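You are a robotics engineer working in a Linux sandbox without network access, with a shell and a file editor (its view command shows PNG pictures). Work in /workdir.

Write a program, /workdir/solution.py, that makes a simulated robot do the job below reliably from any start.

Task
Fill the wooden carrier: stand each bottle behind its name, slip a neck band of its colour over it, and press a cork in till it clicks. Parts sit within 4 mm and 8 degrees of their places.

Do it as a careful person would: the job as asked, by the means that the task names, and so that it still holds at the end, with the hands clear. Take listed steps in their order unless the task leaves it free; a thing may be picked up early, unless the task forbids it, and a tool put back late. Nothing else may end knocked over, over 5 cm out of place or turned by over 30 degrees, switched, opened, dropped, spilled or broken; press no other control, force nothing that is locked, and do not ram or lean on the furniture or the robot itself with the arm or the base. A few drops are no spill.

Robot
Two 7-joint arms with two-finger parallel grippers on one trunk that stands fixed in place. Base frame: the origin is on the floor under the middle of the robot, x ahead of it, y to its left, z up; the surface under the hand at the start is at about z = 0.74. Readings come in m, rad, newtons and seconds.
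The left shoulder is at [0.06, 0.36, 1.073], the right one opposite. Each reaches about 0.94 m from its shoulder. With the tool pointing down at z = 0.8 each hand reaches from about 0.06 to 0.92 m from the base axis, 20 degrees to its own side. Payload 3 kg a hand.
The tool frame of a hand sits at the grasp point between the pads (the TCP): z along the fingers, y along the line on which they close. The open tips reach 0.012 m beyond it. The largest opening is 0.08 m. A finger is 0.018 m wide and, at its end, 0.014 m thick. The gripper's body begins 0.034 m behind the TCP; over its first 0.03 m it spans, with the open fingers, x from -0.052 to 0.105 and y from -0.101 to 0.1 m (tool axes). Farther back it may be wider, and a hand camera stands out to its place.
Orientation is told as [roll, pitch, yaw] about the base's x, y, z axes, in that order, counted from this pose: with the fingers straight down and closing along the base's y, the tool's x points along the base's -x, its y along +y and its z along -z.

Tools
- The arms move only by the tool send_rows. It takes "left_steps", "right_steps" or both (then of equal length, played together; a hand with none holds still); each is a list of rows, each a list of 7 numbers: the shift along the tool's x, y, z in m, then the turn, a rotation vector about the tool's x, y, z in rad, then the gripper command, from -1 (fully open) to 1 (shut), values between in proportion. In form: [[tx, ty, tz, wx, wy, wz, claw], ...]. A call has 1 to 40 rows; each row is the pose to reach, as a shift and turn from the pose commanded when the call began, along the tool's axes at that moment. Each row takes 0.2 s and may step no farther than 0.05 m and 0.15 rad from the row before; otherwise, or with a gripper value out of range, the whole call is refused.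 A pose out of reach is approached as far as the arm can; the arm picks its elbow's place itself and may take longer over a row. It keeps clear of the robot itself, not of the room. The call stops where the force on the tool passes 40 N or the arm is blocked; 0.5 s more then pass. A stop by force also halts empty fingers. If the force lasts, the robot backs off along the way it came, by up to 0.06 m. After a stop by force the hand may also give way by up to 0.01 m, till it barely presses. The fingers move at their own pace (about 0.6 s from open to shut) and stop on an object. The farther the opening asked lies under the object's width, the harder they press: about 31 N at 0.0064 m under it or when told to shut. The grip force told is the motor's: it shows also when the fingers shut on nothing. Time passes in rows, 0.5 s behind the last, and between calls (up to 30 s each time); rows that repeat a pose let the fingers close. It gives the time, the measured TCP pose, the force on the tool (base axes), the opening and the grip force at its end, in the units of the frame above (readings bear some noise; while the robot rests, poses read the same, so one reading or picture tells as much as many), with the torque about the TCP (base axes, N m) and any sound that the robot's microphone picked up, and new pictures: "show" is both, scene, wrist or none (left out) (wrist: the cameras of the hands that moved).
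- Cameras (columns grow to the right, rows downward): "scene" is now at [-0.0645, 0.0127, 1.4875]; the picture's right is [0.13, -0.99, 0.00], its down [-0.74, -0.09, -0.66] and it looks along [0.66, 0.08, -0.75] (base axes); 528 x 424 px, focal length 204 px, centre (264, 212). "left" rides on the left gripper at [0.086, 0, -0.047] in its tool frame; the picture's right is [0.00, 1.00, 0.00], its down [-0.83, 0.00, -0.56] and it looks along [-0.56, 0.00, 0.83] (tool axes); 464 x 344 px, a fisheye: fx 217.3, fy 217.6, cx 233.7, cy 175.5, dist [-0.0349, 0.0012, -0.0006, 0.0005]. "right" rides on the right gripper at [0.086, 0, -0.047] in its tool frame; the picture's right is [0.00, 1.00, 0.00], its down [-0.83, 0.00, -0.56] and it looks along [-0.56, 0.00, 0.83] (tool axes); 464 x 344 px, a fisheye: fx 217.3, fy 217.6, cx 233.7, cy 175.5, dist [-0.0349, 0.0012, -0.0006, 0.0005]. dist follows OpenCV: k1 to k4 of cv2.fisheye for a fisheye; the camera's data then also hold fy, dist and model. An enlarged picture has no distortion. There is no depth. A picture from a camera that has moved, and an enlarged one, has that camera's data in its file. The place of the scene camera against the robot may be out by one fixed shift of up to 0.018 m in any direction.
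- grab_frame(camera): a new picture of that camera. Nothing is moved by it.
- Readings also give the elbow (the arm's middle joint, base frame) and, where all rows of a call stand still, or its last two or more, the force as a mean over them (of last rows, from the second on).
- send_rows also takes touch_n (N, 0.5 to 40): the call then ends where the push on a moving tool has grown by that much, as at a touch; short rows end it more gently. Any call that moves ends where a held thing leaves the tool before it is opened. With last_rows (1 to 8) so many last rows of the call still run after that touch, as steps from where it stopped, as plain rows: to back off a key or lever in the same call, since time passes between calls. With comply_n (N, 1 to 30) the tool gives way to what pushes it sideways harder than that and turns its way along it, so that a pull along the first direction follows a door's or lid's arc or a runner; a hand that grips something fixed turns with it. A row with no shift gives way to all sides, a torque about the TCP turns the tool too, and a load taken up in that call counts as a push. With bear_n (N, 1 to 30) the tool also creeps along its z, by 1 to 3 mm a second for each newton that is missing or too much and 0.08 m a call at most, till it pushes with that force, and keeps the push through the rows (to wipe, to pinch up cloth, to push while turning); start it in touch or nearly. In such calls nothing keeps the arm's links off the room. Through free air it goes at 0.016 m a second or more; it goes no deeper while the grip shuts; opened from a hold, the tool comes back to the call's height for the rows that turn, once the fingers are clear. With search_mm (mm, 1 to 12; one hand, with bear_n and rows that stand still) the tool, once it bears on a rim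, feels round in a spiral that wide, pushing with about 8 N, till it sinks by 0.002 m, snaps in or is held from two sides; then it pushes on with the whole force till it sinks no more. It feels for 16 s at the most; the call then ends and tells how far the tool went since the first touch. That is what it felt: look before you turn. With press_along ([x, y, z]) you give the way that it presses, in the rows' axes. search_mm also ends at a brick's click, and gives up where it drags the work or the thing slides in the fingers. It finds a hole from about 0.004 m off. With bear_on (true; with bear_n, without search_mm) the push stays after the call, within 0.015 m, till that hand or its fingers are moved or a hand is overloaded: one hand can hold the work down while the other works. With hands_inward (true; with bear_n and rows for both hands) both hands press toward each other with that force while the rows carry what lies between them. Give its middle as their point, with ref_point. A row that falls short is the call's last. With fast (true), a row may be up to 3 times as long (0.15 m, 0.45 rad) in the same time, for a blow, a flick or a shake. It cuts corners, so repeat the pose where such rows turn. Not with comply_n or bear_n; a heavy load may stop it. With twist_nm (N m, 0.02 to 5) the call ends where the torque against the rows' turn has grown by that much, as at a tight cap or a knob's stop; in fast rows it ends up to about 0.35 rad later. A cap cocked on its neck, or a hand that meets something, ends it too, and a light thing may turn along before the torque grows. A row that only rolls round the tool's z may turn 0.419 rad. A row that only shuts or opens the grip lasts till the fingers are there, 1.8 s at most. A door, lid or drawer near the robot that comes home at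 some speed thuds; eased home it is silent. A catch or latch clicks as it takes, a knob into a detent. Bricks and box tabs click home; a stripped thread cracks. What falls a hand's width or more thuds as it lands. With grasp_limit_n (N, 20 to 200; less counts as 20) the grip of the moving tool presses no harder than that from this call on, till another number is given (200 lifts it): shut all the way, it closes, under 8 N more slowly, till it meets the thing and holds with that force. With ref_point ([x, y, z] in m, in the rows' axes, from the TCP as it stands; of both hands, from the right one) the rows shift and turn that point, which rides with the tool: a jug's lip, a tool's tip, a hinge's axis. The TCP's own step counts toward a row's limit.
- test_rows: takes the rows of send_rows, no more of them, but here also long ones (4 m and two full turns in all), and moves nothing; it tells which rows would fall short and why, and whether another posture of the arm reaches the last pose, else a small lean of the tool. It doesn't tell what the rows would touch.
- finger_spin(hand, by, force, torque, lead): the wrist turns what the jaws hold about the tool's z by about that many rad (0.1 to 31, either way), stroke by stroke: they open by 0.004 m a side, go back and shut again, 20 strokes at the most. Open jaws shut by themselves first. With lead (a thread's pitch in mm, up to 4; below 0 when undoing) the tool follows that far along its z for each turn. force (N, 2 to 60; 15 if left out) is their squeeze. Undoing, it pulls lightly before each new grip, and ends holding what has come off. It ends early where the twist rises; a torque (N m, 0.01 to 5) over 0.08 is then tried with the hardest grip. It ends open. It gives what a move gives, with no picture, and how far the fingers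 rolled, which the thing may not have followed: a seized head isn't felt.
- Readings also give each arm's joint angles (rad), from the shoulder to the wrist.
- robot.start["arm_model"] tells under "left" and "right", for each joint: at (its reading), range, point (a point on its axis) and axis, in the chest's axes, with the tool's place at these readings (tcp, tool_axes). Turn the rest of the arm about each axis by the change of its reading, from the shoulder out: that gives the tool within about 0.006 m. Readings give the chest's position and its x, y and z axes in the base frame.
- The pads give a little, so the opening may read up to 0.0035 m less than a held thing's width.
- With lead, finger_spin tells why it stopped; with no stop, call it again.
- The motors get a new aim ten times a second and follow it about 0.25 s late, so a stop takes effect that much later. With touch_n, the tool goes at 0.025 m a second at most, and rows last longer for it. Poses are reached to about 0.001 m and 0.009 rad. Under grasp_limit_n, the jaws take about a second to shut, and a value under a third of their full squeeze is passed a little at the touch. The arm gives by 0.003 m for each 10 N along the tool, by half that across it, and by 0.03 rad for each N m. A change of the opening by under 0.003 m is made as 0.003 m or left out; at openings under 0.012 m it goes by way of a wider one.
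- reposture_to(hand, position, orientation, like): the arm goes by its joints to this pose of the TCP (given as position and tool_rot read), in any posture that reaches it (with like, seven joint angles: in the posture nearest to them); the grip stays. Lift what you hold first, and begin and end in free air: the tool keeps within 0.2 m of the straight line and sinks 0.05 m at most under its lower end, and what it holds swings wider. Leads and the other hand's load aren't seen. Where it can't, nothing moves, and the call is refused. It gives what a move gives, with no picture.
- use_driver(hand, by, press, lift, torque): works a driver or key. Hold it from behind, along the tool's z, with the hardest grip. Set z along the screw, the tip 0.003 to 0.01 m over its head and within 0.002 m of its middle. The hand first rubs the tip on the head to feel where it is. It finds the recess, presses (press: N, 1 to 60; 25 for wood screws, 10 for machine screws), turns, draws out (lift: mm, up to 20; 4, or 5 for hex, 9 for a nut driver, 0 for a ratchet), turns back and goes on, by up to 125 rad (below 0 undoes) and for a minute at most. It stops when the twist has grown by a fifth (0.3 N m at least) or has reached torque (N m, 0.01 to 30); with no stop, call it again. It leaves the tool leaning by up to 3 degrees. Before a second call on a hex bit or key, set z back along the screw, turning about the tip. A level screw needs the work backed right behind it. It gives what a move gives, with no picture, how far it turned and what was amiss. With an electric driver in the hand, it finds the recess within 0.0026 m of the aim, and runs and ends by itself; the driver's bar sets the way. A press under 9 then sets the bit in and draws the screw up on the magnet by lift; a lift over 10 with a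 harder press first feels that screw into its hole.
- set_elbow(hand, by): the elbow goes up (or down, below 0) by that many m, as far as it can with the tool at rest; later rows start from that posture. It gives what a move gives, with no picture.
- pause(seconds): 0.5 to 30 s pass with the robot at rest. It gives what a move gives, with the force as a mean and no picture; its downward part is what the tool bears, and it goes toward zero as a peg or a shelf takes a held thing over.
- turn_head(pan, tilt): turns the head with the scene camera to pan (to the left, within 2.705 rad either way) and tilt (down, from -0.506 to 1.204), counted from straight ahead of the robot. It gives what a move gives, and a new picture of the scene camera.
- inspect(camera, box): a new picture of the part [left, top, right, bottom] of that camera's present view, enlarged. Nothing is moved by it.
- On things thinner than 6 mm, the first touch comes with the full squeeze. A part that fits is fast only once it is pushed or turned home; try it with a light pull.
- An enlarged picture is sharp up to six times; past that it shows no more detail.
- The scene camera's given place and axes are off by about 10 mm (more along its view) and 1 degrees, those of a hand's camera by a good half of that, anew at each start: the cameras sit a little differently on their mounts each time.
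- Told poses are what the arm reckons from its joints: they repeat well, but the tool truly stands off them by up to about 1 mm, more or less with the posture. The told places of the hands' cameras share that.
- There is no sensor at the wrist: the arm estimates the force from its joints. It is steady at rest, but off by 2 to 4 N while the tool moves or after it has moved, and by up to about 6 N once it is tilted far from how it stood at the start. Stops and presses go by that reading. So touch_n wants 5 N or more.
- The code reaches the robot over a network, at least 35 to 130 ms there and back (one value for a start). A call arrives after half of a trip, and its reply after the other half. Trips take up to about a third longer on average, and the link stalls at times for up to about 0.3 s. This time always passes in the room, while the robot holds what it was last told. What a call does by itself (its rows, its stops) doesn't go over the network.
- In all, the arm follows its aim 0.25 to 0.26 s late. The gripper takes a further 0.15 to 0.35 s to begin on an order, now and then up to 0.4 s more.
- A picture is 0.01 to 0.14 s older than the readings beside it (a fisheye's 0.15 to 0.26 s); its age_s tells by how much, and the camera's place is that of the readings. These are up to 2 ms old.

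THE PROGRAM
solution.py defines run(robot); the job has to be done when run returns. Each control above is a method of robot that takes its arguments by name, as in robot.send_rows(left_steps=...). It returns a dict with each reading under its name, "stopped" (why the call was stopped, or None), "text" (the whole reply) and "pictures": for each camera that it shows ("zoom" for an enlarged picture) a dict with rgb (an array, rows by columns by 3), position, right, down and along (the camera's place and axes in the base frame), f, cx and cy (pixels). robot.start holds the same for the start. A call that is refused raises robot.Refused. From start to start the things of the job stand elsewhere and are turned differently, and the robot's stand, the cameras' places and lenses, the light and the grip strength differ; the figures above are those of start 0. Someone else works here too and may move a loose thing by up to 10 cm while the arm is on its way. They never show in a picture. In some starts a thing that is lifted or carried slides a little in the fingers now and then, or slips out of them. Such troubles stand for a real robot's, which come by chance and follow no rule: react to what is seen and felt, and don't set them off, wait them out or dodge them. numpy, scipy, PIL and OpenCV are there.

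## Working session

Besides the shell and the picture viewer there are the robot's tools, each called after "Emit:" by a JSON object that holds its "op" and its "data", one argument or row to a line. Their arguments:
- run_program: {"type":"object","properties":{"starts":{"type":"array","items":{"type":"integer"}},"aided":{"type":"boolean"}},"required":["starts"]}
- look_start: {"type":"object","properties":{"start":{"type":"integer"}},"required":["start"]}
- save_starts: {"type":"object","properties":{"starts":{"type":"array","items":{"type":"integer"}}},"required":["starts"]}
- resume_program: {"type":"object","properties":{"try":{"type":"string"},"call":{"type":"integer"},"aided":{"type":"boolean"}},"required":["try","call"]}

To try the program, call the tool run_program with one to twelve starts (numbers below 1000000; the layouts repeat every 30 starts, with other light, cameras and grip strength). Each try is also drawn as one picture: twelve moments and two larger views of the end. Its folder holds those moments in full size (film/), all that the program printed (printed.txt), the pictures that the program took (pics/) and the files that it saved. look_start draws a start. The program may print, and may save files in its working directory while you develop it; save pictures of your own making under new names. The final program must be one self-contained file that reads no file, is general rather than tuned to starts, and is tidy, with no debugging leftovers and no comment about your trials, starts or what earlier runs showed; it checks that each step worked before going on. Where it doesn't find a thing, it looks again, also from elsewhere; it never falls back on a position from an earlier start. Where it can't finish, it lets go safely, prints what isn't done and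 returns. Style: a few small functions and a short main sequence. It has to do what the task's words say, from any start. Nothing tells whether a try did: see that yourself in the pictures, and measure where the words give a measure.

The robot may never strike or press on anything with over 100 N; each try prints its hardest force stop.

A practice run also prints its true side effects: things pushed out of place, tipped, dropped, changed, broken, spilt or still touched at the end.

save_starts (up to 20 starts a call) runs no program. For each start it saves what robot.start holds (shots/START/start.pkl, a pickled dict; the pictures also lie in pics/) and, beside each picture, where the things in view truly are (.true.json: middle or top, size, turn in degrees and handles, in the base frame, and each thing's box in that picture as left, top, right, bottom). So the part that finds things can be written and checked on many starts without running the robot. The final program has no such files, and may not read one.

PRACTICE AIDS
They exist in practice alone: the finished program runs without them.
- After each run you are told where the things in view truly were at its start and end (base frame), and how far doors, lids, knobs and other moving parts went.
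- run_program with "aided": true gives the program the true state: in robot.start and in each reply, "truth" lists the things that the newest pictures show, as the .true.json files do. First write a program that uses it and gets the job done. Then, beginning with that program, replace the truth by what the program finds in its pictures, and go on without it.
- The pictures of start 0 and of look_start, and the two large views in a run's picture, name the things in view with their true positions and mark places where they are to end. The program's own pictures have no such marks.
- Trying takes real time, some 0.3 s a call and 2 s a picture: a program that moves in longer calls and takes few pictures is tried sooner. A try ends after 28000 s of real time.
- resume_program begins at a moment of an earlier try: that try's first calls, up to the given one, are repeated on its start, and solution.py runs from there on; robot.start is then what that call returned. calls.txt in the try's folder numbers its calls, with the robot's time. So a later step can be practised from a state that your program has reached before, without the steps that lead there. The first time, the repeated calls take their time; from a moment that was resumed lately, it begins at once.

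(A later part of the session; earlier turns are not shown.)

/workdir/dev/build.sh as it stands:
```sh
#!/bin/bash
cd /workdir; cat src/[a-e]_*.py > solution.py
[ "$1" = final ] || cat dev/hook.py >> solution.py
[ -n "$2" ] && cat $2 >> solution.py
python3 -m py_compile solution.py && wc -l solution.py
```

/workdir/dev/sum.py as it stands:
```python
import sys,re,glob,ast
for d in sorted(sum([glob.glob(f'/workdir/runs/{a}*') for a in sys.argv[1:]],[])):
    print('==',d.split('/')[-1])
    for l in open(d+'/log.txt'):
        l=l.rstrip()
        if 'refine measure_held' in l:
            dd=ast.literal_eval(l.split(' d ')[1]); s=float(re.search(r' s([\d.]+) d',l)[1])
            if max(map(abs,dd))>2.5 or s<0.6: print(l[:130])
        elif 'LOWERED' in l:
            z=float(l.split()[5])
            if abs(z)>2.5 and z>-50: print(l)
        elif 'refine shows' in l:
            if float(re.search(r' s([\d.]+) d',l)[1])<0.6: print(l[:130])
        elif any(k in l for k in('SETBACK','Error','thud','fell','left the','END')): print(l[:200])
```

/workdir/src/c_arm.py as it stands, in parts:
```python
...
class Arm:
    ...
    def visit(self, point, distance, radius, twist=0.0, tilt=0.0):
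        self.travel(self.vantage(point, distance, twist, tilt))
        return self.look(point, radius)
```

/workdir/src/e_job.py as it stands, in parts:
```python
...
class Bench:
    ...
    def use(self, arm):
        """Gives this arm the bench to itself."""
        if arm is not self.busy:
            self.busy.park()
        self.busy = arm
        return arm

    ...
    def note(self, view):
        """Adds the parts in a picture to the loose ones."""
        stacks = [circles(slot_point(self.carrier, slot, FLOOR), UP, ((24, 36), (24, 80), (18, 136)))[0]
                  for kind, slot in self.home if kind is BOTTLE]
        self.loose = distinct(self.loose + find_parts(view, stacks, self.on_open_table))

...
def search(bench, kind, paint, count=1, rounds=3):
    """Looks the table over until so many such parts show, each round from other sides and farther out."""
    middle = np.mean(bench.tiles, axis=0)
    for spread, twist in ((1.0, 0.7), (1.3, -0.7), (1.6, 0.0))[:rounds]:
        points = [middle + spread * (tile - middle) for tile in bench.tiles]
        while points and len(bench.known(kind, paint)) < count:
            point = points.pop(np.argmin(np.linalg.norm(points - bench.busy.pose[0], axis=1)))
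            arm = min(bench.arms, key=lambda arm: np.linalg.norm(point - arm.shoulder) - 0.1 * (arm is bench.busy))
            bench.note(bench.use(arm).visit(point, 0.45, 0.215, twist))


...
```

```bash
cd /workdir; grep -n -B6 -A3 "1139.5 SETBACK" runs/021_start47/log.txt | cut -c1-330; sed -n '/1139.5 SETBACK/,/1160/p' runs/021_start47/log.txt | cut -c1-330 | head -30; grep -n -B4 "314.1 SETBACK" runs/021_start47/log.txt | cut -c1-400; ls runs/021_start47 runs/021_start47/film
```

```text
749-1130.3  #565 r take 29 [378.4, 263.7, 796.2] tw-55 tl18 F [0.1, -2.4, 0.3] w 0.0449 
750-1130.3  #566 look 221 ['take', 'bring']
751-1130.3 seen cork/cork foot[399.9, 266.7, 746.6] ax[-51.8, -7.4, 0.4] s0.83 d [2.0, -0.2, -0.0]
752-1133.0  #567 r take 10 [380.7, 264.0, 756.7] tw-55 tl18 F [0.7, -2.3, 1.6] w 0.0449 
753-1134.7  #568 r set_fingers 1 [380.7, 264.0, 756.8] tw-55 tl18 F [0.7, -2.3, 1.6] w 0.0281 
754-1139.5  #569 r carry 40 [385.5, 255.9, 938.2] tw14 tl-17 F [1.1, -0.6, 0.8] w 0.0281  right hand out of reach, approached as far as the arm can: row 21 (row 21: the arm would meet the other arm; short by 0.001 m and 0.105 rad)
755:1139.5 SETBACK the right arm was stopped on its way
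756-1140.6  #570 r carry 23 [385.5, 256.0, 938.3] tw14 tl-17 F [1.2, -0.6, 1.0] w 0.0281  right hand out of reach, approached as far as the arm can: row 3 (row 3: the arm would meet the other arm; short by 0.001 m and 0.087 rad)
757-1140.6 SETBACK the right arm was stopped on its way
758-1141.6  #571 r lay_down 16 [385.3, 256.7, 997.9] tw14 tl-17 F [1.3, -0.5, -1.0] w 0.0281  right hand out of reach, approached as far as the arm can: row 2 (row 2: the arm would meet the other arm; short by 0.018 m and 0.0 rad)
1139.5 SETBACK the right arm was stopped on its way
1140.6  #570 r carry 23 [385.5, 256.0, 938.3] tw14 tl-17 F [1.2, -0.6, 1.0] w 0.0281  right hand out of reach, approached as far as the arm can: row 3 (row 3: the arm would meet the other arm; short by 0.001 m and 0.087 rad)
1140.6 SETBACK the right arm was stopped on its way
1141.6  #571 r lay_down 16 [385.3, 256.7, 997.9] tw14 tl-17 F [1.3, -0.5, -1.0] w 0.0281  right hand out of reach, approached as far as the arm can: row 2 (row 2: the arm would meet the other arm; short by 0.018 m and 0.0 rad)
1141.6 SETBACK the right arm was stopped on its way
1142.4  #572 r lay_down 15 [385.4, 256.7, 998.2] tw14 tl-17 F [1.2, -0.2, -0.9] w 0.0281  right hand out of reach, approached as far as the arm can: row 1 (row 1: the arm would meet the other arm; short by 0.019 m and 0.0 rad)
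1142.4 SETBACK the right arm was stopped on its way
1142.4 === BRING cork (-0.5, 0)
1142.4 plan (-0.5, 0) cost 0.01 right cork/cork foot[738.9, -196.8, 740.0] ax[-0.0, -0.0, 1.0] s0.96 tw1 tl-0 True
1147.4  #573 r visit 21 [673.2, -214.5, 969.6] tw2 tl-5 F [-0.5, -1.5, 0.3] w 0.0451  heard: thud
1147.4  #574 look 222 ['visit', 'confirm']
1147.4 plan (-0.5, 0) cost 0.01 right cork/cork foot[737.8, -196.9, 740.0] ax[0.0, 0.0, 1.0] s0.97 tw1 tl-0 True
1150.7  #575 r take 12 [738.8, -197.9, 804.8] tw1 tl0 F [-0.4, -2.2, 0.8] w 0.0451 
1150.7  #576 look 223 ['take', 'bring']
1150.7 seen cork/cork foot[737.7, -197.1, 740.0] ax[0.0, 0.0, 1.0] s0.97 d [-0.1, -0.2, -0.0]
1153.5  #577 r take 11 [737.6, -197.1, 763.8] tw2 tl0 F [-0.6, -1.5, 0.4] w 0.0451 
1155.2  #578 r set_fingers 1 [737.6, -197.0, 763.7] tw2 tl-0 F [-0.4, -1.3, 0.1] w 0.0279 
1160.2  #579 r carry 22 [603.4, 196.9, 911.5] tw-1 tl0 F [-2.2, -1.9, 1.1] w 0.028 
219- 306.3  #151 look 59 ['visit', 'search']
220- 310.8  #152 r visit 18 [242.3, -163.7, 1065.9] tw-0 tl-0 F [1.5, -1.4, 0.2] w 0.0799 
221- 310.8  #153 look 60 ['visit', 'search']
222- 314.1  #154 r visit 15 [207.3, -311.8, 1064.3] tw-9 tl-0 F [0.2, -1.6, -0.4] w 0.0799  right hand out of reach, approached as far as the arm can: row 8 (row 8: the arm would meet the robot's body; short by 0.011 m and 0.052 rad)
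223: 314.1 SETBACK the right arm was stopped on its way
runs/021_start47:
calls.txt
film
film.png
log.txt
looks.pkl
pics
printed.txt
solution.py
survey.pkl

runs/021_start47/film:
00_0s.png
01_39s.png
02_87s.png
03_130s.png
04_190s.png
05_273s.png
06_433s.png
07_603s.png
08_795s.png
09_932s.png
10_1090s.png
11_1210s.png
```

```bash
cd /workdir; sed -n '/1184.8 SETBACK/,$p' runs/021_start32/log.txt | cut -c1-200 | head -20; echo; sed -n '/455.1 SETBACK/,$p' runs/021_start33/log.txt | grep -E "plan|SETB|BRING|look.*(recover|confirm)" | cut -c1-200 | tail -32
```

```text
1184.8 SETBACK emulated slip
1186.0  #618 l set_fingers 1 [652.7, -158.1, 824.1] tw-19 tl6 F [-0.1, 0.3, -2.6] w 0.016 
1187.4  #619 l rise 3 [652.7, -158.3, 927.2] tw-19 tl6 F [-1.5, -0.6, -0.6] w 0.016 
1190.4  #620 l visit 12 [549.3, -67.1, 1023.1] tw-0 tl-0 F [-0.7, 0.9, -1.6] w 0.016 
1190.4  #621 look 244 ['visit', 'recover']
1190.4 === BRING cork (-0.5, 1)
1190.4 plan (-0.5, 1) cost 0.01 left cork/cork foot[594.3, -171.5, 740.0] ax[0.0, 0.0, 1.0] s0.74 tw-0 tl-0 True
1193.6  #622 l visit 9 [547.0, -124.1, 970.6] tw-0 tl-5 F [-2.1, 1.1, -1.6] w 0.0451 
1193.6  #623 look 245 ['visit', 'confirm']
1198.2  #624 l visit 19 [637.8, -121.7, 970.1] tw-91 tl-5 F [-1.0, 1.1, 0.4] w 0.0451 
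1198.2  #625 look 246 ['visit', 'confirm']
1198.2 plan (-0.5, 1) cost inf None None None False
1198.2 SETBACK no hand can get at the cork
1200.8  #626 l set_fingers 1 [637.8, -121.7, 970.1] tw-91 tl-5 F [-1.0, 1.1, 0.4] w 0.0451 
1201.6  #627 l rise 1 [637.8, -121.7, 970.1] tw-91 tl-5 F [-1.0, 1.1, 0.4] w 0.0451 
1201.6 === BRING cork (-0.5, 1)
1201.6 plan (-0.5, 1) cost 1.30 left cork/cork foot[771.0, -69.6, 740.0] ax[0.0, -0.0, 1.0] s0.96 tw9 tl18 True
1206.8  #628 l visit 22 [709.6, -44.3, 970.2] tw10 tl-5 F [-2.1, 1.2, -2.2] w 0.0451 
1206.8  #629 look 247 ['visit', 'confirm']
1206.8 plan (-0.5, 1) cost 1.35 left cork/cork foot[771.9, -69.9, 740.0] ax[0.0, -0.0, 1.0] s0.98 tw9 tl18 True

 522.6  #301 look 107 ['visit', 'confirm']
 522.6 plan (-0.5, -1) cost 0.41 left cork/cork foot[743.8, -17.0, 740.0] ax[0.0, -0.0, 1.0] s0.93 tw-1 tl-0 True
 545.7 === BRING cork (-0.5, 0)
 545.7 plan (-0.5, 0) cost 0.71 right cork/cork foot[797.1, -159.3, 740.0] ax[0.0, -0.0, 1.0] s0.94 tw-0 tl-0 True
 554.6  #319 look 112 ['visit', 'confirm']
 554.6 plan (-0.5, 0) cost 0.01 right cork/cork foot[794.9, -159.1, 740.0] ax[0.0, 0.0, 1.0] s0.97 tw-0 tl-0 True
 579.0 === BRING cork (-0.5, 1)
 595.1 plan (-0.5, 1) cost 0.72 left cork/cork foot[622.1, -203.6, 740.0] ax[0.0, 0.0, 1.0] s0.58 tw-22 tl6 True
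 600.0  #343 look 120 ['visit', 'confirm']
 604.6  #345 look 121 ['visit', 'confirm']
 604.6 SETBACK the cork is not where it was
 606.3 === BRING cork (-0.5, 1)
 615.4 plan (-0.5, 1) cost inf None None None False
 615.4 SETBACK no hand can get at the cork
 618.3 === BRING cork (-0.5, 1)
 618.3 plan (-0.5, 1) cost inf None None None False
 618.3 SETBACK no hand can get at the cork
 620.8 === BRING cork (-0.5, 1)
 620.8 plan (-0.5, 1) cost inf None None None False
 620.8 SETBACK no hand can get at the cork
 623.2 === BRING cork (-0.5, 1)
 623.2 plan (-0.5, 1) cost inf None None None False
 623.2 SETBACK no hand can get at the cork
 625.6 === BRING cork (-0.5, 1)
 625.6 plan (-0.5, 1) cost inf None None None False
 625.6 SETBACK no hand can get at the cork
 628.0 === BRING cork (-0.5, 1)
 628.0 plan (-0.5, 1) cost inf None None None False
 628.0 SETBACK no hand can get at the cork
 630.6 === BRING cork (-0.5, 1)
 630.6 plan (-0.5, 1) cost inf None None None False
 630.6 SETBACK no hand can get at the cork
```

```bash
cd /workdir; cp -r src src_021; python3 - <<'E'
import re
p='src/e_job.py'; s=open(p).read()
s=s.replace('''        points = [middle + spread * (tile - middle) for tile in bench.tiles]
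''','''        points = [np.maximum(middle + spread * (tile - middle), (0.42, -1, 0)) for tile in bench.tiles]
''')
s=s.replace('''            bench.note(bench.use(arm).visit(point, 0.45, 0.215, twist))
''','''            with suppress(Setback):
                bench.note(bench.use(arm).visit(point, 0.45, 0.215, twist))
''')
open(p,'w').write(s)
E
dev/build.sh dev
```

```text
1227 solution.py
```

Emit:
{"op": "run_program", "data": {
  "starts": [46,30,34,37,39,40,61,62,63,75,77,79]
}}

```text
start 46: the program ran to its end; ended at 591 s after 328 calls; force stops 0; side effects: none; picture: runs/022_start46/film.png
truly, at the start (base frame, m): wooden carrier middle [0.695, 0.1, 0.767], turned -90.0 degrees; cherry cordial bottle middle [0.7, 0.363, 0.8], turned -65.0 degrees; neck band middle [0.605, -0.128, 0.748], turned -89.0 degrees; cherry cordial bottle middle [0.542, 0.253, 0.8], turned -136.0 degrees; neck band middle [0.566, 0.12, 0.748], turned -91.0 degrees; quince cordial bottle middle [0.856, 0.362, 0.8], turned -74.0 degrees; neck band middle [0.582, 0.063, 0.748], turned -85.0 degrees; quince cordial bottle middle [0.698, 0.29, 0.8], turned -96.0 degrees; neck band middle [0.466, -0.192, 0.748], turned -59.0 degrees; mint cordial bottle middle [0.559, 0.371, 0.8], turned -43.0 degrees; neck band middle [0.58, 0.178, 0.748], turned 179.0 degrees; mint cordial bottle middle [0.807, 0.282, 0.8], turned -83.0 degrees; neck band middle [0.59, -0.059, 0.748], turned -81.0 degrees; cork stopper middle [0.89, -0.124, 0.754], turned 59.0 degrees; cork stopper middle [0.498, 0.105, 0.754], turned 122.0 degrees; cork stopper middle [0.644, -0.286, 0.754], turned -77.0 degrees
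truly, at the end (base frame, m): wooden carrier middle [0.695, 0.1, 0.767], turned -90.0 degrees; cherry cordial bottle middle [0.73, 0.168, 0.811], turned -88.0 degrees; neck band middle [0.73, 0.167, 0.847], turned -142.0 degrees; cherry cordial bottle middle [0.662, 0.169, 0.811], turned -143.0 degrees; neck band middle [0.662, 0.167, 0.847], turned -121.0 degrees; quince cordial bottle middle [0.662, 0.1, 0.811], turned -97.0 degrees; neck band middle [0.663, 0.099, 0.847], turned -108.0 degrees; quince cordial bottle middle [0.729, 0.101, 0.811], turned -111.0 degrees; neck band middle [0.731, 0.1, 0.847], turned -44.0 degrees; mint cordial bottle middle [0.73, 0.032, 0.811], turned -65.0 degrees; neck band middle [0.662, 0.031, 0.847], turned 165.0 degrees; mint cordial bottle middle [0.662, 0.032, 0.811], turned -106.0 degrees; neck band middle [0.73, 0.031, 0.847], turned -126.0 degrees; cork stopper middle [0.662, 0.169, 0.87], turned 134.0 degrees; cork stopper middle [0.73, 0.032, 0.87], turned 129.0 degrees; cork stopper middle [0.662, 0.1, 0.87], turned -46.0 degrees

start 30: the program ran to its end; ended at 565 s after 314 calls; force stops 0; side effects: none; picture: runs/022_start30/film.png
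truly, at the start (base frame, m): wooden carrier middle [0.732, 0.094, 0.767], turned -85.0 degrees; cherry cordial bottle middle [0.705, 0.353, 0.8], turned -68.0 degrees; neck band middle [0.601, -0.054, 0.748], turned -67.0 degrees; cherry cordial bottle middle [0.568, 0.274, 0.8], turned -106.0 degrees; neck band middle [0.551, 0.127, 0.748], turned -6.0 degrees; quince cordial bottle middle [0.866, 0.32, 0.8], turned -58.0 degrees; neck band middle [0.528, 0.075, 0.748], turned -86.0 degrees; quince cordial bottle middle [0.713, 0.269, 0.8], turned -79.0 degrees; neck band middle [0.49, -0.105, 0.748], turned -79.0 degrees; mint cordial bottle middle [0.625, 0.374, 0.8], turned -74.0 degrees; neck band middle [0.572, 0.194, 0.748], turned -71.0 degrees; mint cordial bottle middle [0.783, 0.277, 0.8], turned -103.0 degrees; neck band middle [0.559, 0.015, 0.748], turned -101.0 degrees; cork stopper middle [0.477, 0.07, 0.754], turned -6.0 degrees; cork stopper middle [0.463, 0.143, 0.754], turned 45.0 degrees; cork stopper middle [0.876, -0.067, 0.754], turned 113.0 degrees
truly, at the end (base frame, m): wooden carrier middle [0.732, 0.094, 0.767], turned -85.0 degrees; cherry cordial bottle middle [0.76, 0.164, 0.811], turned -90.0 degrees; neck band middle [0.76, 0.165, 0.847], turned -82.0 degrees; cherry cordial bottle middle [0.693, 0.159, 0.811], turned -122.0 degrees; neck band middle [0.694, 0.16, 0.847], turned -13.0 degrees; quince cordial bottle middle [0.699, 0.091, 0.811], turned -81.0 degrees; neck band middle [0.699, 0.092, 0.847], turned -154.0 degrees; quince cordial bottle middle [0.766, 0.096, 0.811], turned -94.0 degrees; neck band middle [0.766, 0.097, 0.847], turned -65.0 degrees; mint cordial bottle middle [0.704, 0.023, 0.811], turned -104.0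 degrees; neck band middle [0.704, 0.023, 0.847], turned -85.0 degrees; mint cordial bottle middle [0.773, 0.028, 0.811], turned -118.0 degrees; neck band middle [0.772, 0.027, 0.847], turned -95.0 degrees; cork stopper middle [0.766, 0.096, 0.87], turned 1.0 degrees; cork stopper middle [0.773, 0.028, 0.87], turned 55.0 degrees; cork stopper middle [0.693, 0.159, 0.87], turned 162.0 degrees

start 34: the program ran to its end; ended at 621 s after 342 calls; force stops 0; side effects: none; picture: runs/022_start34/film.png
truly, at the start (base frame, m): wooden carrier middle [0.695, 0.15, 0.767], turned -90.0 degrees; cherry cordial bottle middle [0.706, 0.423, 0.8], turned -86.0 degrees; neck band middle [0.562, -0.024, 0.748], turned -117.0 degrees; cherry cordial bottle middle [0.618, 0.316, 0.8], turned -111.0 degrees; neck band middle [0.551, 0.202, 0.748], turned -113.0 degrees; quince cordial bottle middle [0.812, 0.404, 0.8], turned -78.0 degrees; neck band middle [0.565, 0.121, 0.748], turned -21.0 degrees; quince cordial bottle middle [0.697, 0.316, 0.8], turned -99.0 degrees; neck band middle [0.567, -0.124, 0.748], turned -148.0 degrees; mint cordial bottle middle [0.578, 0.43, 0.8], turned -70.0 degrees; neck band middle [0.475, 0.226, 0.748], turned -120.0 degrees; mint cordial bottle middle [0.823, 0.329, 0.8], turned -100.0 degrees; neck band middle [0.575, 0.038, 0.748], turned -90.0 degrees; cork stopper middle [0.844, 0.133, 0.754], turned 16.0 degrees; cork stopper middle [0.833, 0.211, 0.754], turned 117.0 degrees; cork stopper middle [0.618, -0.031, 0.754], turned -78.0 degrees
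truly, at the end (base frame, m): wooden carrier middle [0.695, 0.15, 0.767], turned -90.0 degrees; cherry cordial bottle middle [0.729, 0.218, 0.811], turned -93.0 degrees; neck band middle [0.662, 0.217, 0.847], turned -147.0 degrees; cherry cordial bottle middle [0.662, 0.218, 0.811], turned -118.0 degrees; neck band middle [0.731, 0.218, 0.847], turned -135.0 degrees; quince cordial bottle middle [0.73, 0.149, 0.811], turned -101.0 degrees; neck band middle [0.662, 0.15, 0.847], turned -48.0 degrees; quince cordial bottle middle [0.661, 0.15, 0.811], turned -114.0 degrees; neck band middle [0.73, 0.149, 0.847], turned -141.0 degrees; mint cordial bottle middle [0.729, 0.082, 0.811], turned -99.0 degrees; neck band middle [0.73, 0.083, 0.847], turned -158.0 degrees; mint cordial bottle middle [0.661, 0.082, 0.811], turned -123.0 degrees; neck band middle [0.661, 0.082, 0.847], turned -158.0 degrees; cork stopper middle [0.854, 0.221, 0.754], turned -174.0 degrees; cork stopper middle [0.729, 0.218, 0.87], turned 98.0 degrees; cork stopper middle [0.661, 0.15, 0.87], turned -107.0 degrees
Setback: the left arm was stopped on its way
Setback: no hand can get at the cork
Setback: no hand can get at the cork
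Setback: no hand can get at the cork
Setback: no hand can get at the cork
Setback: no hand can get at the cork
Setback: no hand can get at the cork
Setback: no hand can get at the cork
Setback: no hand can get at the cork
Not done: the cork in the front row, left hole.

start 37: the program ran to its end; ended at 671 s after 372 calls; force stops 0; side effects: none; picture: runs/022_start37/film.png
truly, at the start (base frame, m): wooden carrier middle [0.745, 0.05, 0.767], turned -90.0 degrees; cherry cordial bottle middle [0.753, 0.299, 0.8], turned -70.0 degrees; neck band middle [0.542, -0.036, 0.748], turned -77.0 degrees; cherry cordial bottle middle [0.608, 0.218, 0.8], turned 152.0 degrees; neck band middle [0.586, 0.086, 0.748], turned -89.0 degrees; quince cordial bottle middle [0.92, 0.284, 0.8], turned 95.0 degrees; neck band middle [0.63, 0.023, 0.748], turned -100.0 degrees; quince cordial bottle middle [0.685, 0.229, 0.8], turned -87.0 degrees; neck band middle [0.612, -0.204, 0.748], turned -73.0 degrees; mint cordial bottle middle [0.632, 0.32, 0.8], turned -79.0 degrees; neck band middle [0.607, 0.15, 0.748], turned -101.0 degrees; mint cordial bottle middle [0.888, 0.124, 0.8], turned -85.0 degrees; neck band middle [0.571, 0.034, 0.748], turned -85.0 degrees; cork stopper middle [0.87, 0.023, 0.754], turned -153.0 degrees; cork stopper middle [0.886, -0.251, 0.754], turned 128.0 degrees; cork stopper middle [0.546, -0.208, 0.754], turned 11.0 degrees
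truly, at the end (base frame, m): wooden carrier middle [0.745, 0.05, 0.767], turned -90.0 degrees; cherry cordial bottle middle [0.712, 0.118, 0.811], turned -88.0 degrees; neck band middle [0.779, 0.118, 0.847], turned -75.0 degrees; cherry cordial bottle middle [0.78, 0.117, 0.811], turned 145.0 degrees; neck band middle [0.711, 0.118, 0.847], turned -98.0 degrees; quince cordial bottle middle [0.712, 0.05, 0.811], turned 79.0 degrees; neck band middle [0.713, 0.049, 0.847], turned -138.0 degrees; quince cordial bottle middle [0.78, 0.05, 0.811], turned -92.0 degrees; neck band middle [0.78, 0.05, 0.847], turned -63.0 degrees; mint cordial bottle middle [0.779, -0.018, 0.811], turned -102.0 degrees; neck band middle [0.712, -0.019, 0.847], turned -85.0 degrees; mint cordial bottle middle [0.712, -0.019, 0.811], turned -92.0 degrees; neck band middle [0.779, -0.018, 0.847], turned -93.0 degrees; cork stopper middle [0.78, 0.05, 0.87], turned -173.0 degrees; cork stopper middle [0.712, 0.05, 0.87], turned 158.0 degrees; cork stopper middle [0.78, 0.117, 0.87], turned 26.0 degrees
Setback: the cork is not where it was
Setback: the cork is not where it was

start 39: the program ran to its end; ended at 613 s after 334 calls; force stops 0; side effects: none; picture: runs/022_start39/film.png
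truly, at the start (base frame, m): wooden carrier middle [0.647, 0.087, 0.767], turned -88.0 degrees; cherry cordial bottle middle [0.652, 0.342, 0.8], turned 8.0 degrees; neck band middle [0.479, -0.053, 0.748], turned -107.0 degrees; cherry cordial bottle middle [0.552, 0.268, 0.8], turned -106.0 degrees; neck band middle [0.518, 0.138, 0.748], turned -93.0 degrees; quince cordial bottle middle [0.776, 0.357, 0.8], turned -101.0 degrees; neck band middle [0.505, 0.073, 0.748], turned -119.0 degrees; quince cordial bottle middle [0.626, 0.265, 0.8], turned -101.0 degrees; neck band middle [0.544, -0.108, 0.748], turned -69.0 degrees; mint cordial bottle middle [0.466, 0.272, 0.8], turned -86.0 degrees; neck band middle [0.498, 0.194, 0.748], turned -86.0 degrees; mint cordial bottle middle [0.717, 0.255, 0.8], turned -78.0 degrees; neck band middle [0.476, 0.014, 0.748], turned -101.0 degrees; cork stopper middle [0.398, 0.048, 0.754], turned 24.0 degrees; cork stopper middle [0.766, 0.048, 0.754], turned -67.0 degrees; cork stopper middle [0.458, -0.144, 0.754], turned -161.0 degrees
truly, at the end (base frame, m): wooden carrier middle [0.647, 0.087, 0.767], turned -88.0 degrees; cherry cordial bottle middle [0.679, 0.156, 0.811], turned -15.0 degrees; neck band middle [0.68, 0.156, 0.847], turned -105.0 degrees; cherry cordial bottle middle [0.612, 0.153, 0.811], turned -121.0 degrees; neck band middle [0.613, 0.153, 0.847], turned -123.0 degrees; quince cordial bottle middle [0.681, 0.087, 0.811], turned -123.0 degrees; neck band middle [0.615, 0.083, 0.847], turned -173.0 degrees; quince cordial bottle middle [0.614, 0.085, 0.811], turned -123.0 degrees; neck band middle [0.681, 0.087, 0.847], turned -114.0 degrees; mint cordial bottle middle [0.616, 0.018, 0.811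], turned -101.0 degrees; neck band middle [0.685, 0.02, 0.847], turned -92.0 degrees; mint cordial bottle middle [0.685, 0.02, 0.811], turned -100.0 degrees; neck band middle [0.618, 0.017, 0.847], turned -139.0 degrees; cork stopper middle [0.679, 0.156, 0.87], turned 39.0 degrees; cork stopper middle [0.614, 0.085, 0.87], turned 68.0 degrees; cork stopper middle [0.685, 0.02, 0.87], turned -138.0 degrees
Setback: the left arm was stopped on its way
Setback: no hand can get at the cork
Setback: no hand can get at the cork
Setback: no hand can get at the cork
Setback: no hand can get at the cork
Setback: no hand can get at the cork
Setback: no hand can get at the cork
Setback: no hand can get at the cork
Not done: the cork in the front row, left hole.

start 40: the program ran to its end; ended at 602 s after 338 calls; force stops 0; side effects: none; picture: runs/022_start40/film.png
truly, at the start (base frame, m): wooden carrier middle [0.69, 0.192, 0.767], turned -87.0 degrees; cherry cordial bottle middle [0.704, 0.477, 0.8], turned -68.0 degrees; neck band middle [0.585, -0.019, 0.748], turned -106.0 degrees; cherry cordial bottle middle [0.621, 0.372, 0.8], turned -123.0 degrees; neck band middle [0.555, 0.26, 0.748], turned -90.0 degrees; quince cordial bottle middle [0.845, 0.369, 0.8], turned -87.0 degrees; neck band middle [0.568, 0.175, 0.748], turned -81.0 degrees; quince cordial bottle middle [0.71, 0.356, 0.8], turned -95.0 degrees; neck band middle [0.522, -0.05, 0.748], turned 173.0 degrees; mint cordial bottle middle [0.524, 0.405, 0.8], turned -70.0 degrees; neck band middle [0.534, 0.33, 0.748], turned -150.0 degrees; mint cordial bottle middle [0.783, 0.39, 0.8], turned -89.0 degrees; neck band middle [0.555, 0.068, 0.748], turned -89.0 degrees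; cork stopper middle [0.456, 0.323, 0.754], turned -12.0 degrees; cork stopper middle [0.832, 0.24, 0.754], turned -137.0 degrees; cork stopper middle [0.721, -0.18, 0.754], turned -144.0 degrees
truly, at the end (base frame, m): wooden carrier middle [0.691, 0.192, 0.767], turned -87.0 degrees; cherry cordial bottle middle [0.653, 0.258, 0.811], turned -83.0 degrees; neck band middle [0.655, 0.257, 0.847], turned -91.0 degrees; cherry cordial bottle middle [0.721, 0.262, 0.811], turned -123.0 degrees; neck band middle [0.72, 0.262, 0.847], turned -105.0 degrees; quince cordial bottle middle [0.656, 0.19, 0.811], turned -109.0 degrees; neck band middle [0.657, 0.189, 0.847], turned -119.0 degrees; quince cordial bottle middle [0.725, 0.194, 0.811], turned -118.0 degrees; neck band middle [0.725, 0.192, 0.847], turned 173.0 degrees; mint cordial bottle middle [0.729, 0.125, 0.811], turned -100.0 degrees; neck band middle [0.731, 0.125, 0.847], turned -173.0 degrees; mint cordial bottle middle [0.661, 0.122, 0.811], turned -112.0 degrees; neck band middle [0.663, 0.122, 0.847], turned -118.0 degrees; cork stopper middle [0.661, 0.122, 0.87], turned -28.0 degrees; cork stopper middle [0.729, 0.125, 0.87], turned 178.0 degrees; cork stopper middle [0.653, 0.258, 0.87], turned -114.0 degrees

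start 61: the program ran to its end; ended at 533 s after 305 calls; force stops 0; side effects: none; picture: runs/022_start61/film.png
truly, at the start (base frame, m): wooden carrier middle [0.669, 0.093, 0.767], turned -86.0 degrees; cherry cordial bottle middle [0.649, 0.376, 0.8], turned -76.0 degrees; neck band middle [0.484, -0.037, 0.748], turned -94.0 degrees; cherry cordial bottle middle [0.505, 0.272, 0.8], turned -103.0 degrees; neck band middle [0.518, 0.127, 0.748], turned 105.0 degrees; quince cordial bottle middle [0.736, 0.393, 0.8], turned -53.0 degrees; neck band middle [0.545, 0.072, 0.748], turned -94.0 degrees; quince cordial bottle middle [0.615, 0.273, 0.8], turned -115.0 degrees; neck band middle [0.479, -0.164, 0.748], turned -93.0 degrees; mint cordial bottle middle [0.525, 0.345, 0.8], turned -63.0 degrees; neck band middle [0.437, 0.114, 0.748], turned -97.0 degrees; mint cordial bottle middle [0.741, 0.294, 0.8], turned -71.0 degrees; neck band middle [0.462, 0.028, 0.748], turned 177.0 degrees; cork stopper middle [0.567, -0.131, 0.754], turned -116.0 degrees; cork stopper middle [0.546, -0.242, 0.754], turned -11.0 degrees; cork stopper middle [0.836, -0.127, 0.754], turned 61.0 degrees
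truly, at the end (base frame, m): wooden carrier middle [0.669, 0.093, 0.767], turned -86.0 degrees; cherry cordial bottle middle [0.698, 0.163, 0.811], turned -99.0 degrees; neck band middle [0.698, 0.163, 0.847], turned -78.0 degrees; cherry cordial bottle middle [0.63, 0.159, 0.811], turned -118.0 degrees; neck band middle [0.63, 0.159, 0.847], turned 90.0 degrees; quince cordial bottle middle [0.634, 0.09, 0.811], turned -75.0 degrees; neck band middle [0.633, 0.089, 0.847], turned -116.0 degrees; quince cordial bottle middle [0.702, 0.095, 0.811], turned -130.0 degrees; neck band middle [0.704, 0.094, 0.847], turned -69.0 degrees; mint cordial bottle middle [0.708, 0.028, 0.811], turned -93.0 degrees; neck band middle [0.64, 0.023, 0.847], turned -97.0 degrees; mint cordial bottle middle [0.64, 0.022, 0.811], turned -94.0 degrees; neck band middle [0.708, 0.026, 0.847], turned -174.0 degrees; cork stopper middle [0.64, 0.022, 0.87], turned -146.0 degrees; cork stopper middle [0.708, 0.028, 0.87], turned 12.0 degrees; cork stopper middle [0.63, 0.159, 0.87], turned 91.0 degrees

start 62: the program ran to its end; ended at 554 s after 318 calls; force stops 0; side effects: none; picture: runs/022_start62/film.png
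truly, at the start (base frame, m): wooden carrier middle [0.645, 0.2, 0.767], turned -90.0 degrees; cherry cordial bottle middle [0.649, 0.468, 0.8], turned -71.0 degrees; neck band middle [0.529, -0.009, 0.748], turned -108.0 degrees; cherry cordial bottle middle [0.492, 0.372, 0.8], turned -107.0 degrees; neck band middle [0.456, 0.186, 0.748], turned -157.0 degrees; quince cordial bottle middle [0.721, 0.493, 0.8], turned -71.0 degrees; neck band middle [0.515, 0.171, 0.748], turned -98.0 degrees; quince cordial bottle middle [0.646, 0.38, 0.8], turned -85.0 degrees; neck band middle [0.536, -0.13, 0.748], turned -79.0 degrees; mint cordial bottle middle [0.568, 0.378, 0.8], turned -68.0 degrees; neck band middle [0.44, 0.254, 0.748], turned -89.0 degrees; mint cordial bottle middle [0.713, 0.363, 0.8], turned -94.0 degrees; neck band middle [0.478, 0.107, 0.748], turned -94.0 degrees; cork stopper middle [0.652, -0.158, 0.754], turned 61.0 degrees; cork stopper middle [0.779, 0.043, 0.754], turned -47.0 degrees; cork stopper middle [0.802, 0.154, 0.754], turned 143.0 degrees
truly, at the end (base frame, m): wooden carrier middle [0.645, 0.2, 0.767], turned -90.0 degrees; cherry cordial bottle middle [0.611, 0.268, 0.811], turned -86.0 degrees; neck band middle [0.611, 0.268, 0.847], turned -93.0 degrees; cherry cordial bottle middle [0.68, 0.267, 0.811], turned -114.0 degrees; neck band middle [0.681, 0.267, 0.847], turned -171.0 degrees; quince cordial bottle middle [0.611, 0.2, 0.811], turned -102.0 degrees; neck band middle [0.612, 0.2, 0.847], turned -128.0 degrees; quince cordial bottle middle [0.679, 0.2, 0.811], turned -100.0 degrees; neck band middle [0.679, 0.2, 0.847], turned -72.0 degrees; mint cordial bottle middle [0.611, 0.133, 0.811], turned -90.0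 degrees; neck band middle [0.681, 0.132, 0.847], turned -103.0 degrees; mint cordial bottle middle [0.68, 0.132, 0.811], turned -117.0 degrees; neck band middle [0.612, 0.133, 0.847], turned -93.0 degrees; cork stopper middle [0.611, 0.133, 0.87], turned 91.0 degrees; cork stopper middle [0.611, 0.2, 0.87], turned -77.0 degrees; cork stopper middle [0.679, 0.2, 0.87], turned 121.0 degrees

start 63: the program ran to its end; ended at 599 s after 327 calls; force stops 0; side effects: none; picture: runs/022_start63/film.png
truly, at the start (base frame, m): wooden carrier middle [0.65, 0.148, 0.767], turned -89.0 degrees; cherry cordial bottle middle [0.659, 0.445, 0.8], turned -71.0 degrees; neck band middle [0.504, -0.005, 0.748], turned -103.0 degrees; cherry cordial bottle middle [0.505, 0.32, 0.8], turned -108.0 degrees; neck band middle [0.463, 0.139, 0.748], turned -101.0 degrees; quince cordial bottle middle [0.801, 0.317, 0.8], turned -82.0 degrees; neck band middle [0.527, 0.153, 0.748], turned -77.0 degrees; quince cordial bottle middle [0.665, 0.352, 0.8], turned -97.0 degrees; neck band middle [0.463, -0.162, 0.748], turned -131.0 degrees; mint cordial bottle middle [0.524, 0.394, 0.8], turned -65.0 degrees; neck band middle [0.506, 0.235, 0.748], turned -104.0 degrees; mint cordial bottle middle [0.776, 0.252, 0.8], turned -97.0 degrees; neck band middle [0.524, 0.05, 0.748], turned 178.0 degrees; cork stopper middle [0.786, 0.169, 0.754], turned 15.0 degrees; cork stopper middle [0.576, -0.236, 0.754], turned -70.0 degrees; cork stopper middle [0.802, 0.09, 0.754], turned -8.0 degrees
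truly, at the end (base frame, m): wooden carrier middle [0.65, 0.148, 0.767], turned -89.0 degrees; cherry cordial bottle middle [0.683, 0.217, 0.811], turned -94.0 degrees; neck band middle [0.613, 0.215, 0.847], turned -118.0 degrees; cherry cordial bottle middle [0.614, 0.215, 0.811], turned -116.0 degrees; neck band middle [0.683, 0.216, 0.847], turned -108.0 degrees; quince cordial bottle middle [0.617, 0.147, 0.811], turned -105.0 degrees; neck band middle [0.617, 0.148, 0.847], turned -115.0 degrees; quince cordial bottle middle [0.684, 0.149, 0.811], turned -120.0 degrees; neck band middle [0.684, 0.149, 0.847], turned -116.0 degrees; mint cordial bottle middle [0.617, 0.079, 0.811], turned -103.0 degrees; neck band middle [0.685, 0.08, 0.847], turned -120.0 degrees; mint cordial bottle middle [0.684, 0.08, 0.811], turned -112.0 degrees; neck band middle [0.617, 0.079, 0.847], turned 126.0 degrees; cork stopper middle [0.684, 0.149, 0.87], turned 23.0 degrees; cork stopper middle [0.683, 0.217, 0.87], turned -47.0 degrees; cork stopper middle [0.614, 0.215, 0.87], turned 119.0 degrees

start 75: the program ran to its end; ended at 754 s after 347 calls; force stops 0; side effects: none; picture: runs/022_start75/film.png
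truly, at the start (base frame, m): wooden carrier middle [0.654, 0.098, 0.767], turned -88.0 degrees; cherry cordial bottle middle [0.649, 0.392, 0.8], turned -80.0 degrees; neck band middle [0.436, 0.044, 0.748], turned -68.0 degrees; cherry cordial bottle middle [0.573, 0.269, 0.8], turned 16.0 degrees; neck band middle [0.496, 0.144, 0.748], turned -86.0 degrees; quince cordial bottle middle [0.718, 0.391, 0.8], turned -103.0 degrees; neck band middle [0.528, 0.086, 0.748], turned -87.0 degrees; quince cordial bottle middle [0.659, 0.287, 0.8], turned -89.0 degrees; neck band middle [0.444, -0.056, 0.748], turned 53.0 degrees; mint cordial bottle middle [0.553, 0.357, 0.8], turned -63.0 degrees; neck band middle [0.512, 0.22, 0.748], turned -92.0 degrees; mint cordial bottle middle [0.722, 0.275, 0.8], turned -101.0 degrees; neck band middle [0.523, 0.011, 0.748], turned -80.0 degrees; cork stopper middle [0.553, -0.303, 0.754], turned 98.0 degrees; cork stopper middle [0.758, -0.105, 0.754], turned 104.0 degrees; cork stopper middle [0.858, -0.122, 0.754], turned -167.0 degrees
truly, at the end (base frame, m): wooden carrier middle [0.654, 0.098, 0.767], turned -88.0 degrees; cherry cordial bottle middle [0.649, 0.392, 0.8], turned -80.0 degrees; neck band middle [0.436, 0.044, 0.748], turned -68.0 degrees; cherry cordial bottle middle [0.573, 0.269, 0.8], turned 16.0 degrees; neck band middle [0.496, 0.144, 0.748], turned -86.0 degrees; quince cordial bottle middle [0.718, 0.391, 0.8], turned -103.0 degrees; neck band middle [0.528, 0.086, 0.748], turned -87.0 degrees; quince cordial bottle middle [0.659, 0.287, 0.8], turned -89.0 degrees; neck band middle [0.444, -0.056, 0.748], turned 53.0 degrees; mint cordial bottle middle [0.553, 0.357, 0.8], turned -63.0 degrees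; neck band middle [0.512, 0.22, 0.748], turned -92.0 degrees; mint cordial bottle middle [0.722, 0.275, 0.8], turned -101.0 degrees; neck band middle [0.523, 0.011, 0.748], turned -80.0 degrees; cork stopper middle [0.553, -0.303, 0.754], turned 98.0 degrees; cork stopper middle [0.758, -0.105, 0.754], turned 104.0 degrees; cork stopper middle [0.858, -0.122, 0.754], turned -167.0 degrees
Not done: the bottle in the rear row, right hole.
Not done: the bottle in the rear row, middle hole.
Not done: the bottle in the rear row, left hole.
Not done: the bottle in the front row, right hole.
Not done: the bottle in the front row, middle hole.
Not done: the bottle in the front row, left hole.
Not done: the band in the rear row, right hole.
Not done: the band in the rear row, middle hole.
Not done: the band in the rear row, left hole.
Not done: the band in the front row, right hole.
Not done: the band in the front row, middle hole.
Not done: the band in the front row, left hole.
Not done: the cork in the rear row, right hole.
Not done: the cork in the rear row, middle hole.
Not done: the cork in the rear row, left hole.
Not done: the cork in the front row, right hole.
Not done: the cork in the front row, middle hole.
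Not done: the cork in the front row, left hole.

start 77: the program ran to its end; ended at 601 s after 324 calls; force stops 0; side effects: none; picture: runs/022_start77/film.png
truly, at the start (base frame, m): wooden carrier middle [0.639, 0.199, 0.767], turned -90.0 degrees; cherry cordial bottle middle [0.658, 0.461, 0.8], turned -152.0 degrees; neck band middle [0.442, 0.161, 0.748], turned -99.0 degrees; cherry cordial bottle middle [0.577, 0.369, 0.8], turned -119.0 degrees; neck band middle [0.499, 0.223, 0.748], turned -93.0 degrees; quince cordial bottle middle [0.838, 0.434, 0.8], turned 7.0 degrees; neck band middle [0.518, 0.166, 0.748], turned -85.0 degrees; quince cordial bottle middle [0.668, 0.393, 0.8], turned -91.0 degrees; neck band middle [0.439, 0.095, 0.748], turned -15.0 degrees; mint cordial bottle middle [0.553, 0.475, 0.8], turned -32.0 degrees; neck band middle [0.509, 0.325, 0.748], turned -83.0 degrees; mint cordial bottle middle [0.762, 0.315, 0.8], turned -98.0 degrees; neck band middle [0.517, 0.105, 0.748], turned -102.0 degrees; cork stopper middle [0.432, 0.041, 0.754], turned -85.0 degrees; cork stopper middle [0.738, -0.196, 0.754], turned -19.0 degrees; cork stopper middle [0.765, 0.203, 0.754], turned 38.0 degrees
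truly, at the end (base frame, m): wooden carrier middle [0.639, 0.199, 0.767], turned -90.0 degrees; cherry cordial bottle middle [0.605, 0.267, 0.811], turned -160.0 degrees; neck band middle [0.672, 0.266, 0.847], turned -107.0 degrees; cherry cordial bottle middle [0.673, 0.267, 0.811], turned -126.0 degrees; neck band middle [0.606, 0.268, 0.847], turned -116.0 degrees; quince cordial bottle middle [0.674, 0.199, 0.811], turned -23.0 degrees; neck band middle [0.605, 0.2, 0.847], turned -115.0 degrees; quince cordial bottle middle [0.605, 0.2, 0.811], turned -121.0 degrees; neck band middle [0.675, 0.2, 0.847], turned 7.0 degrees; mint cordial bottle middle [0.673, 0.131, 0.811], turned -69.0 degrees; neck band middle [0.674, 0.13, 0.847], turned -61.0 degrees; mint cordial bottle middle [0.605, 0.131, 0.811], turned -120.0 degrees; neck band middle [0.606, 0.131, 0.847], turned -162.0 degrees; cork stopper middle [0.605, 0.131, 0.87], turned -69.0 degrees; cork stopper middle [0.605, 0.2, 0.87], turned 10.0 degrees; cork stopper middle [0.673, 0.131, 0.87], turned 45.0 degrees

start 79: the program ran to its end; ended at 576 s after 316 calls; force stops 0; side effects: none; picture: runs/022_start79/film.png
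truly, at the start (base frame, m): wooden carrier middle [0.686, 0.003, 0.767], turned -86.0 degrees; cherry cordial bottle middle [0.65, 0.254, 0.8], turned -78.0 degrees; neck band middle [0.546, -0.157, 0.748], turned -96.0 degrees; cherry cordial bottle middle [0.55, 0.17, 0.8], turned -100.0 degrees; neck band middle [0.558, 0.044, 0.748], turned -65.0 degrees; quince cordial bottle middle [0.816, 0.251, 0.8], turned -102.0 degrees; neck band middle [0.518, -0.027, 0.748], turned 24.0 degrees; quince cordial bottle middle [0.656, 0.178, 0.8], turned -104.0 degrees; neck band middle [0.41, -0.11, 0.748], turned -76.0 degrees; mint cordial bottle middle [0.51, 0.271, 0.8], turned -97.0 degrees; neck band middle [0.464, 0.104, 0.748], turned -96.0 degrees; mint cordial bottle middle [0.731, 0.18, 0.8], turned -105.0 degrees; neck band middle [0.537, -0.094, 0.748], turned -85.0 degrees; cork stopper middle [0.515, -0.279, 0.754], turned 129.0 degrees; cork stopper middle [0.64, -0.405, 0.754], turned 125.0 degrees; cork stopper middle [0.437, -0.019, 0.754], turned 165.0 degrees
truly, at the end (base frame, m): wooden carrier middle [0.686, 0.003, 0.767], turned -86.0 degrees; cherry cordial bottle middle [0.648, 0.067, 0.811], turned -100.0 degrees; neck band middle [0.648, 0.066, 0.847], turned -111.0 degrees; cherry cordial bottle middle [0.715, 0.073, 0.811], turned -108.0 degrees; neck band middle [0.715, 0.074, 0.847], turned -87.0 degrees; quince cordial bottle middle [0.653, 0.0, 0.811], turned -124.0 degrees; neck band middle [0.72, 0.008, 0.847], turned 24.0 degrees; quince cordial bottle middle [0.72, 0.006, 0.811], turned -119.0 degrees; neck band middle [0.654, 0.0, 0.847], turned -83.0 degrees; mint cordial bottle middle [0.726, -0.062, 0.811], turned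 -128.0 degrees; neck band middle [0.726, -0.062, 0.847], turned -96.0 degrees; mint cordial bottle middle [0.658, -0.067, 0.811], turned -105.0 degrees; neck band middle [0.658, -0.067, 0.847], turned -100.0 degrees; cork stopper middle [0.715, 0.073, 0.87], turned 152.0 degrees; cork stopper middle [0.658, -0.067, 0.87], turned 156.0 degrees; cork stopper middle [0.726, -0.062, 0.87], turned 179.0 degrees
```

```bash
cd /workdir; python3 dev/sum.py 022 | cut -c1-160 | uniq -f2 | head -70; echo; grep -E "locate|calib|names|foot" runs/022_start75/log.txt | head -40 | cut -c1-160
```

```text
== 022_start30
 258.6 refine measure_held band/yellow foot[-0.3, 0.1, 20.7] ax[-0.1, 0.1, -1.0] s1.00 d [-0.0, 0.1, 4.8]
 372.6 LOWERED cork over seat 2.9 off [-0.2, 0.6]
 565.0 END cpu 28.3
== 022_start34
 129.1  #57 l carry 36 [824.6, 127.7, 936.1] tw-170 tl-12 F [0.7, 0.3, 4.1] w 0.0 stopped in row 8 (left hand): the held thing left the tool; the commanded pose
 129.1 SETBACK the left arm was stopped on its way
 515.3 LOWERED cork over seat 13.9 off [0.6, -0.2]
 519.1 LOWERED cork over seat 14.0 off [0.5, -0.5]
 522.9 LOWERED cork over seat 13.8 off [0.6, -0.1]
 591.6 SETBACK no hand can get at the cork
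 621.3 END cpu 54.4
== 022_start37
 119.1 SETBACK the cork is not where it was
 247.1 LOWERED bottle over seat 3.1 off [0.3, 0.1]
 393.3 LOWERED band over seat 32.9 off [0.5, 0.3]
 397.1 LOWERED band over seat 34.0 off [0.2, 0.1]
 464.7 LOWERED band over seat 32.3 off [0.0, -0.0]
 468.5 LOWERED band over seat 32.5 off [-0.3, -0.4]
 524.5 LOWERED cork over seat 13.9 off [0.2, -0.4]
 652.0 LOWERED cork over seat 14.6 off [0.9, 0.3]
 671.3 END cpu 41.2
== 022_start39
 566.2  #311 l carry 40 [499.3, -180.8, 803.4] tw-76 tl-48 F [-0.1, -1.3, 0.2] w 0.0183 stopped in row 39 (left hand): the held thing left the tool; the command
 566.2 SETBACK the left arm was stopped on its way
 581.8 SETBACK no hand can get at the cork
 612.8 END cpu 45.5
== 022_start40
 485.5 refine measure_held cork/cork foot[0.7, 0.5, 27.4] ax[-3.3, 0.3, -1.0] s1.00 d [0.6, 0.6, 2.6]
 489.3 LOWERED cork over seat 16.0 off [0.7, -0.0]
 493.2 LOWERED cork over seat 16.3 off [0.9, 0.1]
 601.6 END cpu 33.1
== 022_start46
 591.5 END cpu 32.2
== 022_start61
 342.2 refine measure_held band/red foot[0.0, 0.2, 20.6] ax[-0.1, 0.2, -1.0] s1.00 d [0.0, 0.3, 4.5]
 533.0 END cpu 26.0
== 022_start62
 289.1 refine measure_held band/yellow foot[0.5, -0.2, 22.2] ax[-0.1, 0.3, -1.0] s1.00 d [0.0, -0.1, 6.5]
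 554.4 END cpu 29.8
== 022_start63
 450.1 LOWERED cork over seat 3.9 off [0.9, 0.9]
 452.8 refine shows cork/cork foot[686.6, 148.3, 856.0] ax[0.0, 0.0, 1.0] s0.38 d [2.3, 0.4, 0.0]
 598.8 END cpu 31.5
== 022_start75
 473.4 SETBACK the left arm was stopped on its way
 753.7 END cpu 75.3
== 022_start77
 601.1 END cpu 31.4
== 022_start79
 576.1 END cpu 29.9

   6.3 locate wood [652.0, 98.0, 17.5] 0.83
  11.0  #5 look 1 ['visit', 'calibrate_camera']
  13.8  #7 look 2 ['visit', 'calibrate_camera']
  19.1  #9 look 3 ['visit', 'calibrate_camera']
  21.9  #11 look 4 ['visit', 'calibrate_camera']
  21.9 calib [-0.2, 1.8, 4.5, -2.4, 1.0, -5.8] [654.1, 97.0, 30.0] 0.96
  43.3 locate wood [656.0, 102.0, 0.0] 0.76
  48.0  #24 look 10 ['visit', 'calibrate_camera']
  50.9  #26 look 11 ['visit', 'calibrate_camera']
  56.1  #28 look 12 ['visit', 'calibrate_camera']
  59.0  #30 look 13 ['visit', 'calibrate_camera']
  59.0 calib [2.1, -0.4, -13.7, 9.0, -9.7, -7.2] [654.5, 97.9, 28.7] 0.92
  72.4 locate rack [646.0, -132.0, -17.5] 0.68
  72.4 locate white [240.0, 320.0, -52.4] 0.55
  72.4 names {-1: 'green', 0: 'yellow', 1: 'red'}
  72.4    band/red foot[436.4, 42.5, 740.0] ax[-0.0, 0.0, 1.0] s0.96
  72.4    cork/cork foot[757.3, -205.2, 740.0] ax[0.0, 0.0, 1.0] s0.92
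  72.4    cork/cork foot[757.8, -105.5, 740.0] ax[0.0, 0.0, 1.0] s0.92
  72.4    cork/cork foot[553.7, -303.6, 740.0] ax[0.0, 0.0, 1.0] s0.90
  72.4    cork/cork foot[365.9, 17.0, 740.0] ax[0.0, -0.0, 1.0] s0.90
  72.4    cork/cork foot[670.0, -284.9, 740.0] ax[0.0, -0.0, 1.0] s0.89
  72.4    band/yellow foot[445.2, -55.9, 740.0] ax[-0.0, -0.0, 1.0] s0.87
  72.4    cork/cork foot[859.5, -122.6, 740.0] ax[0.0, 0.0, 1.0] s0.86
  72.4    band/green foot[523.1, 9.9, 740.0] ax[-0.0, 0.0, 1.0] s0.86
  72.4    cork/cork foot[965.4, 286.8, 746.6] ax[52.1, 5.1, 0.4] s0.80
  72.4    cork/cork foot[978.7, 233.5, 740.0] ax[0.0, 0.0, 1.0] s0.62
  72.4    cork/cork foot[847.8, -0.5, 740.0] ax[-0.0, 0.0, 1.0] s0.43
```

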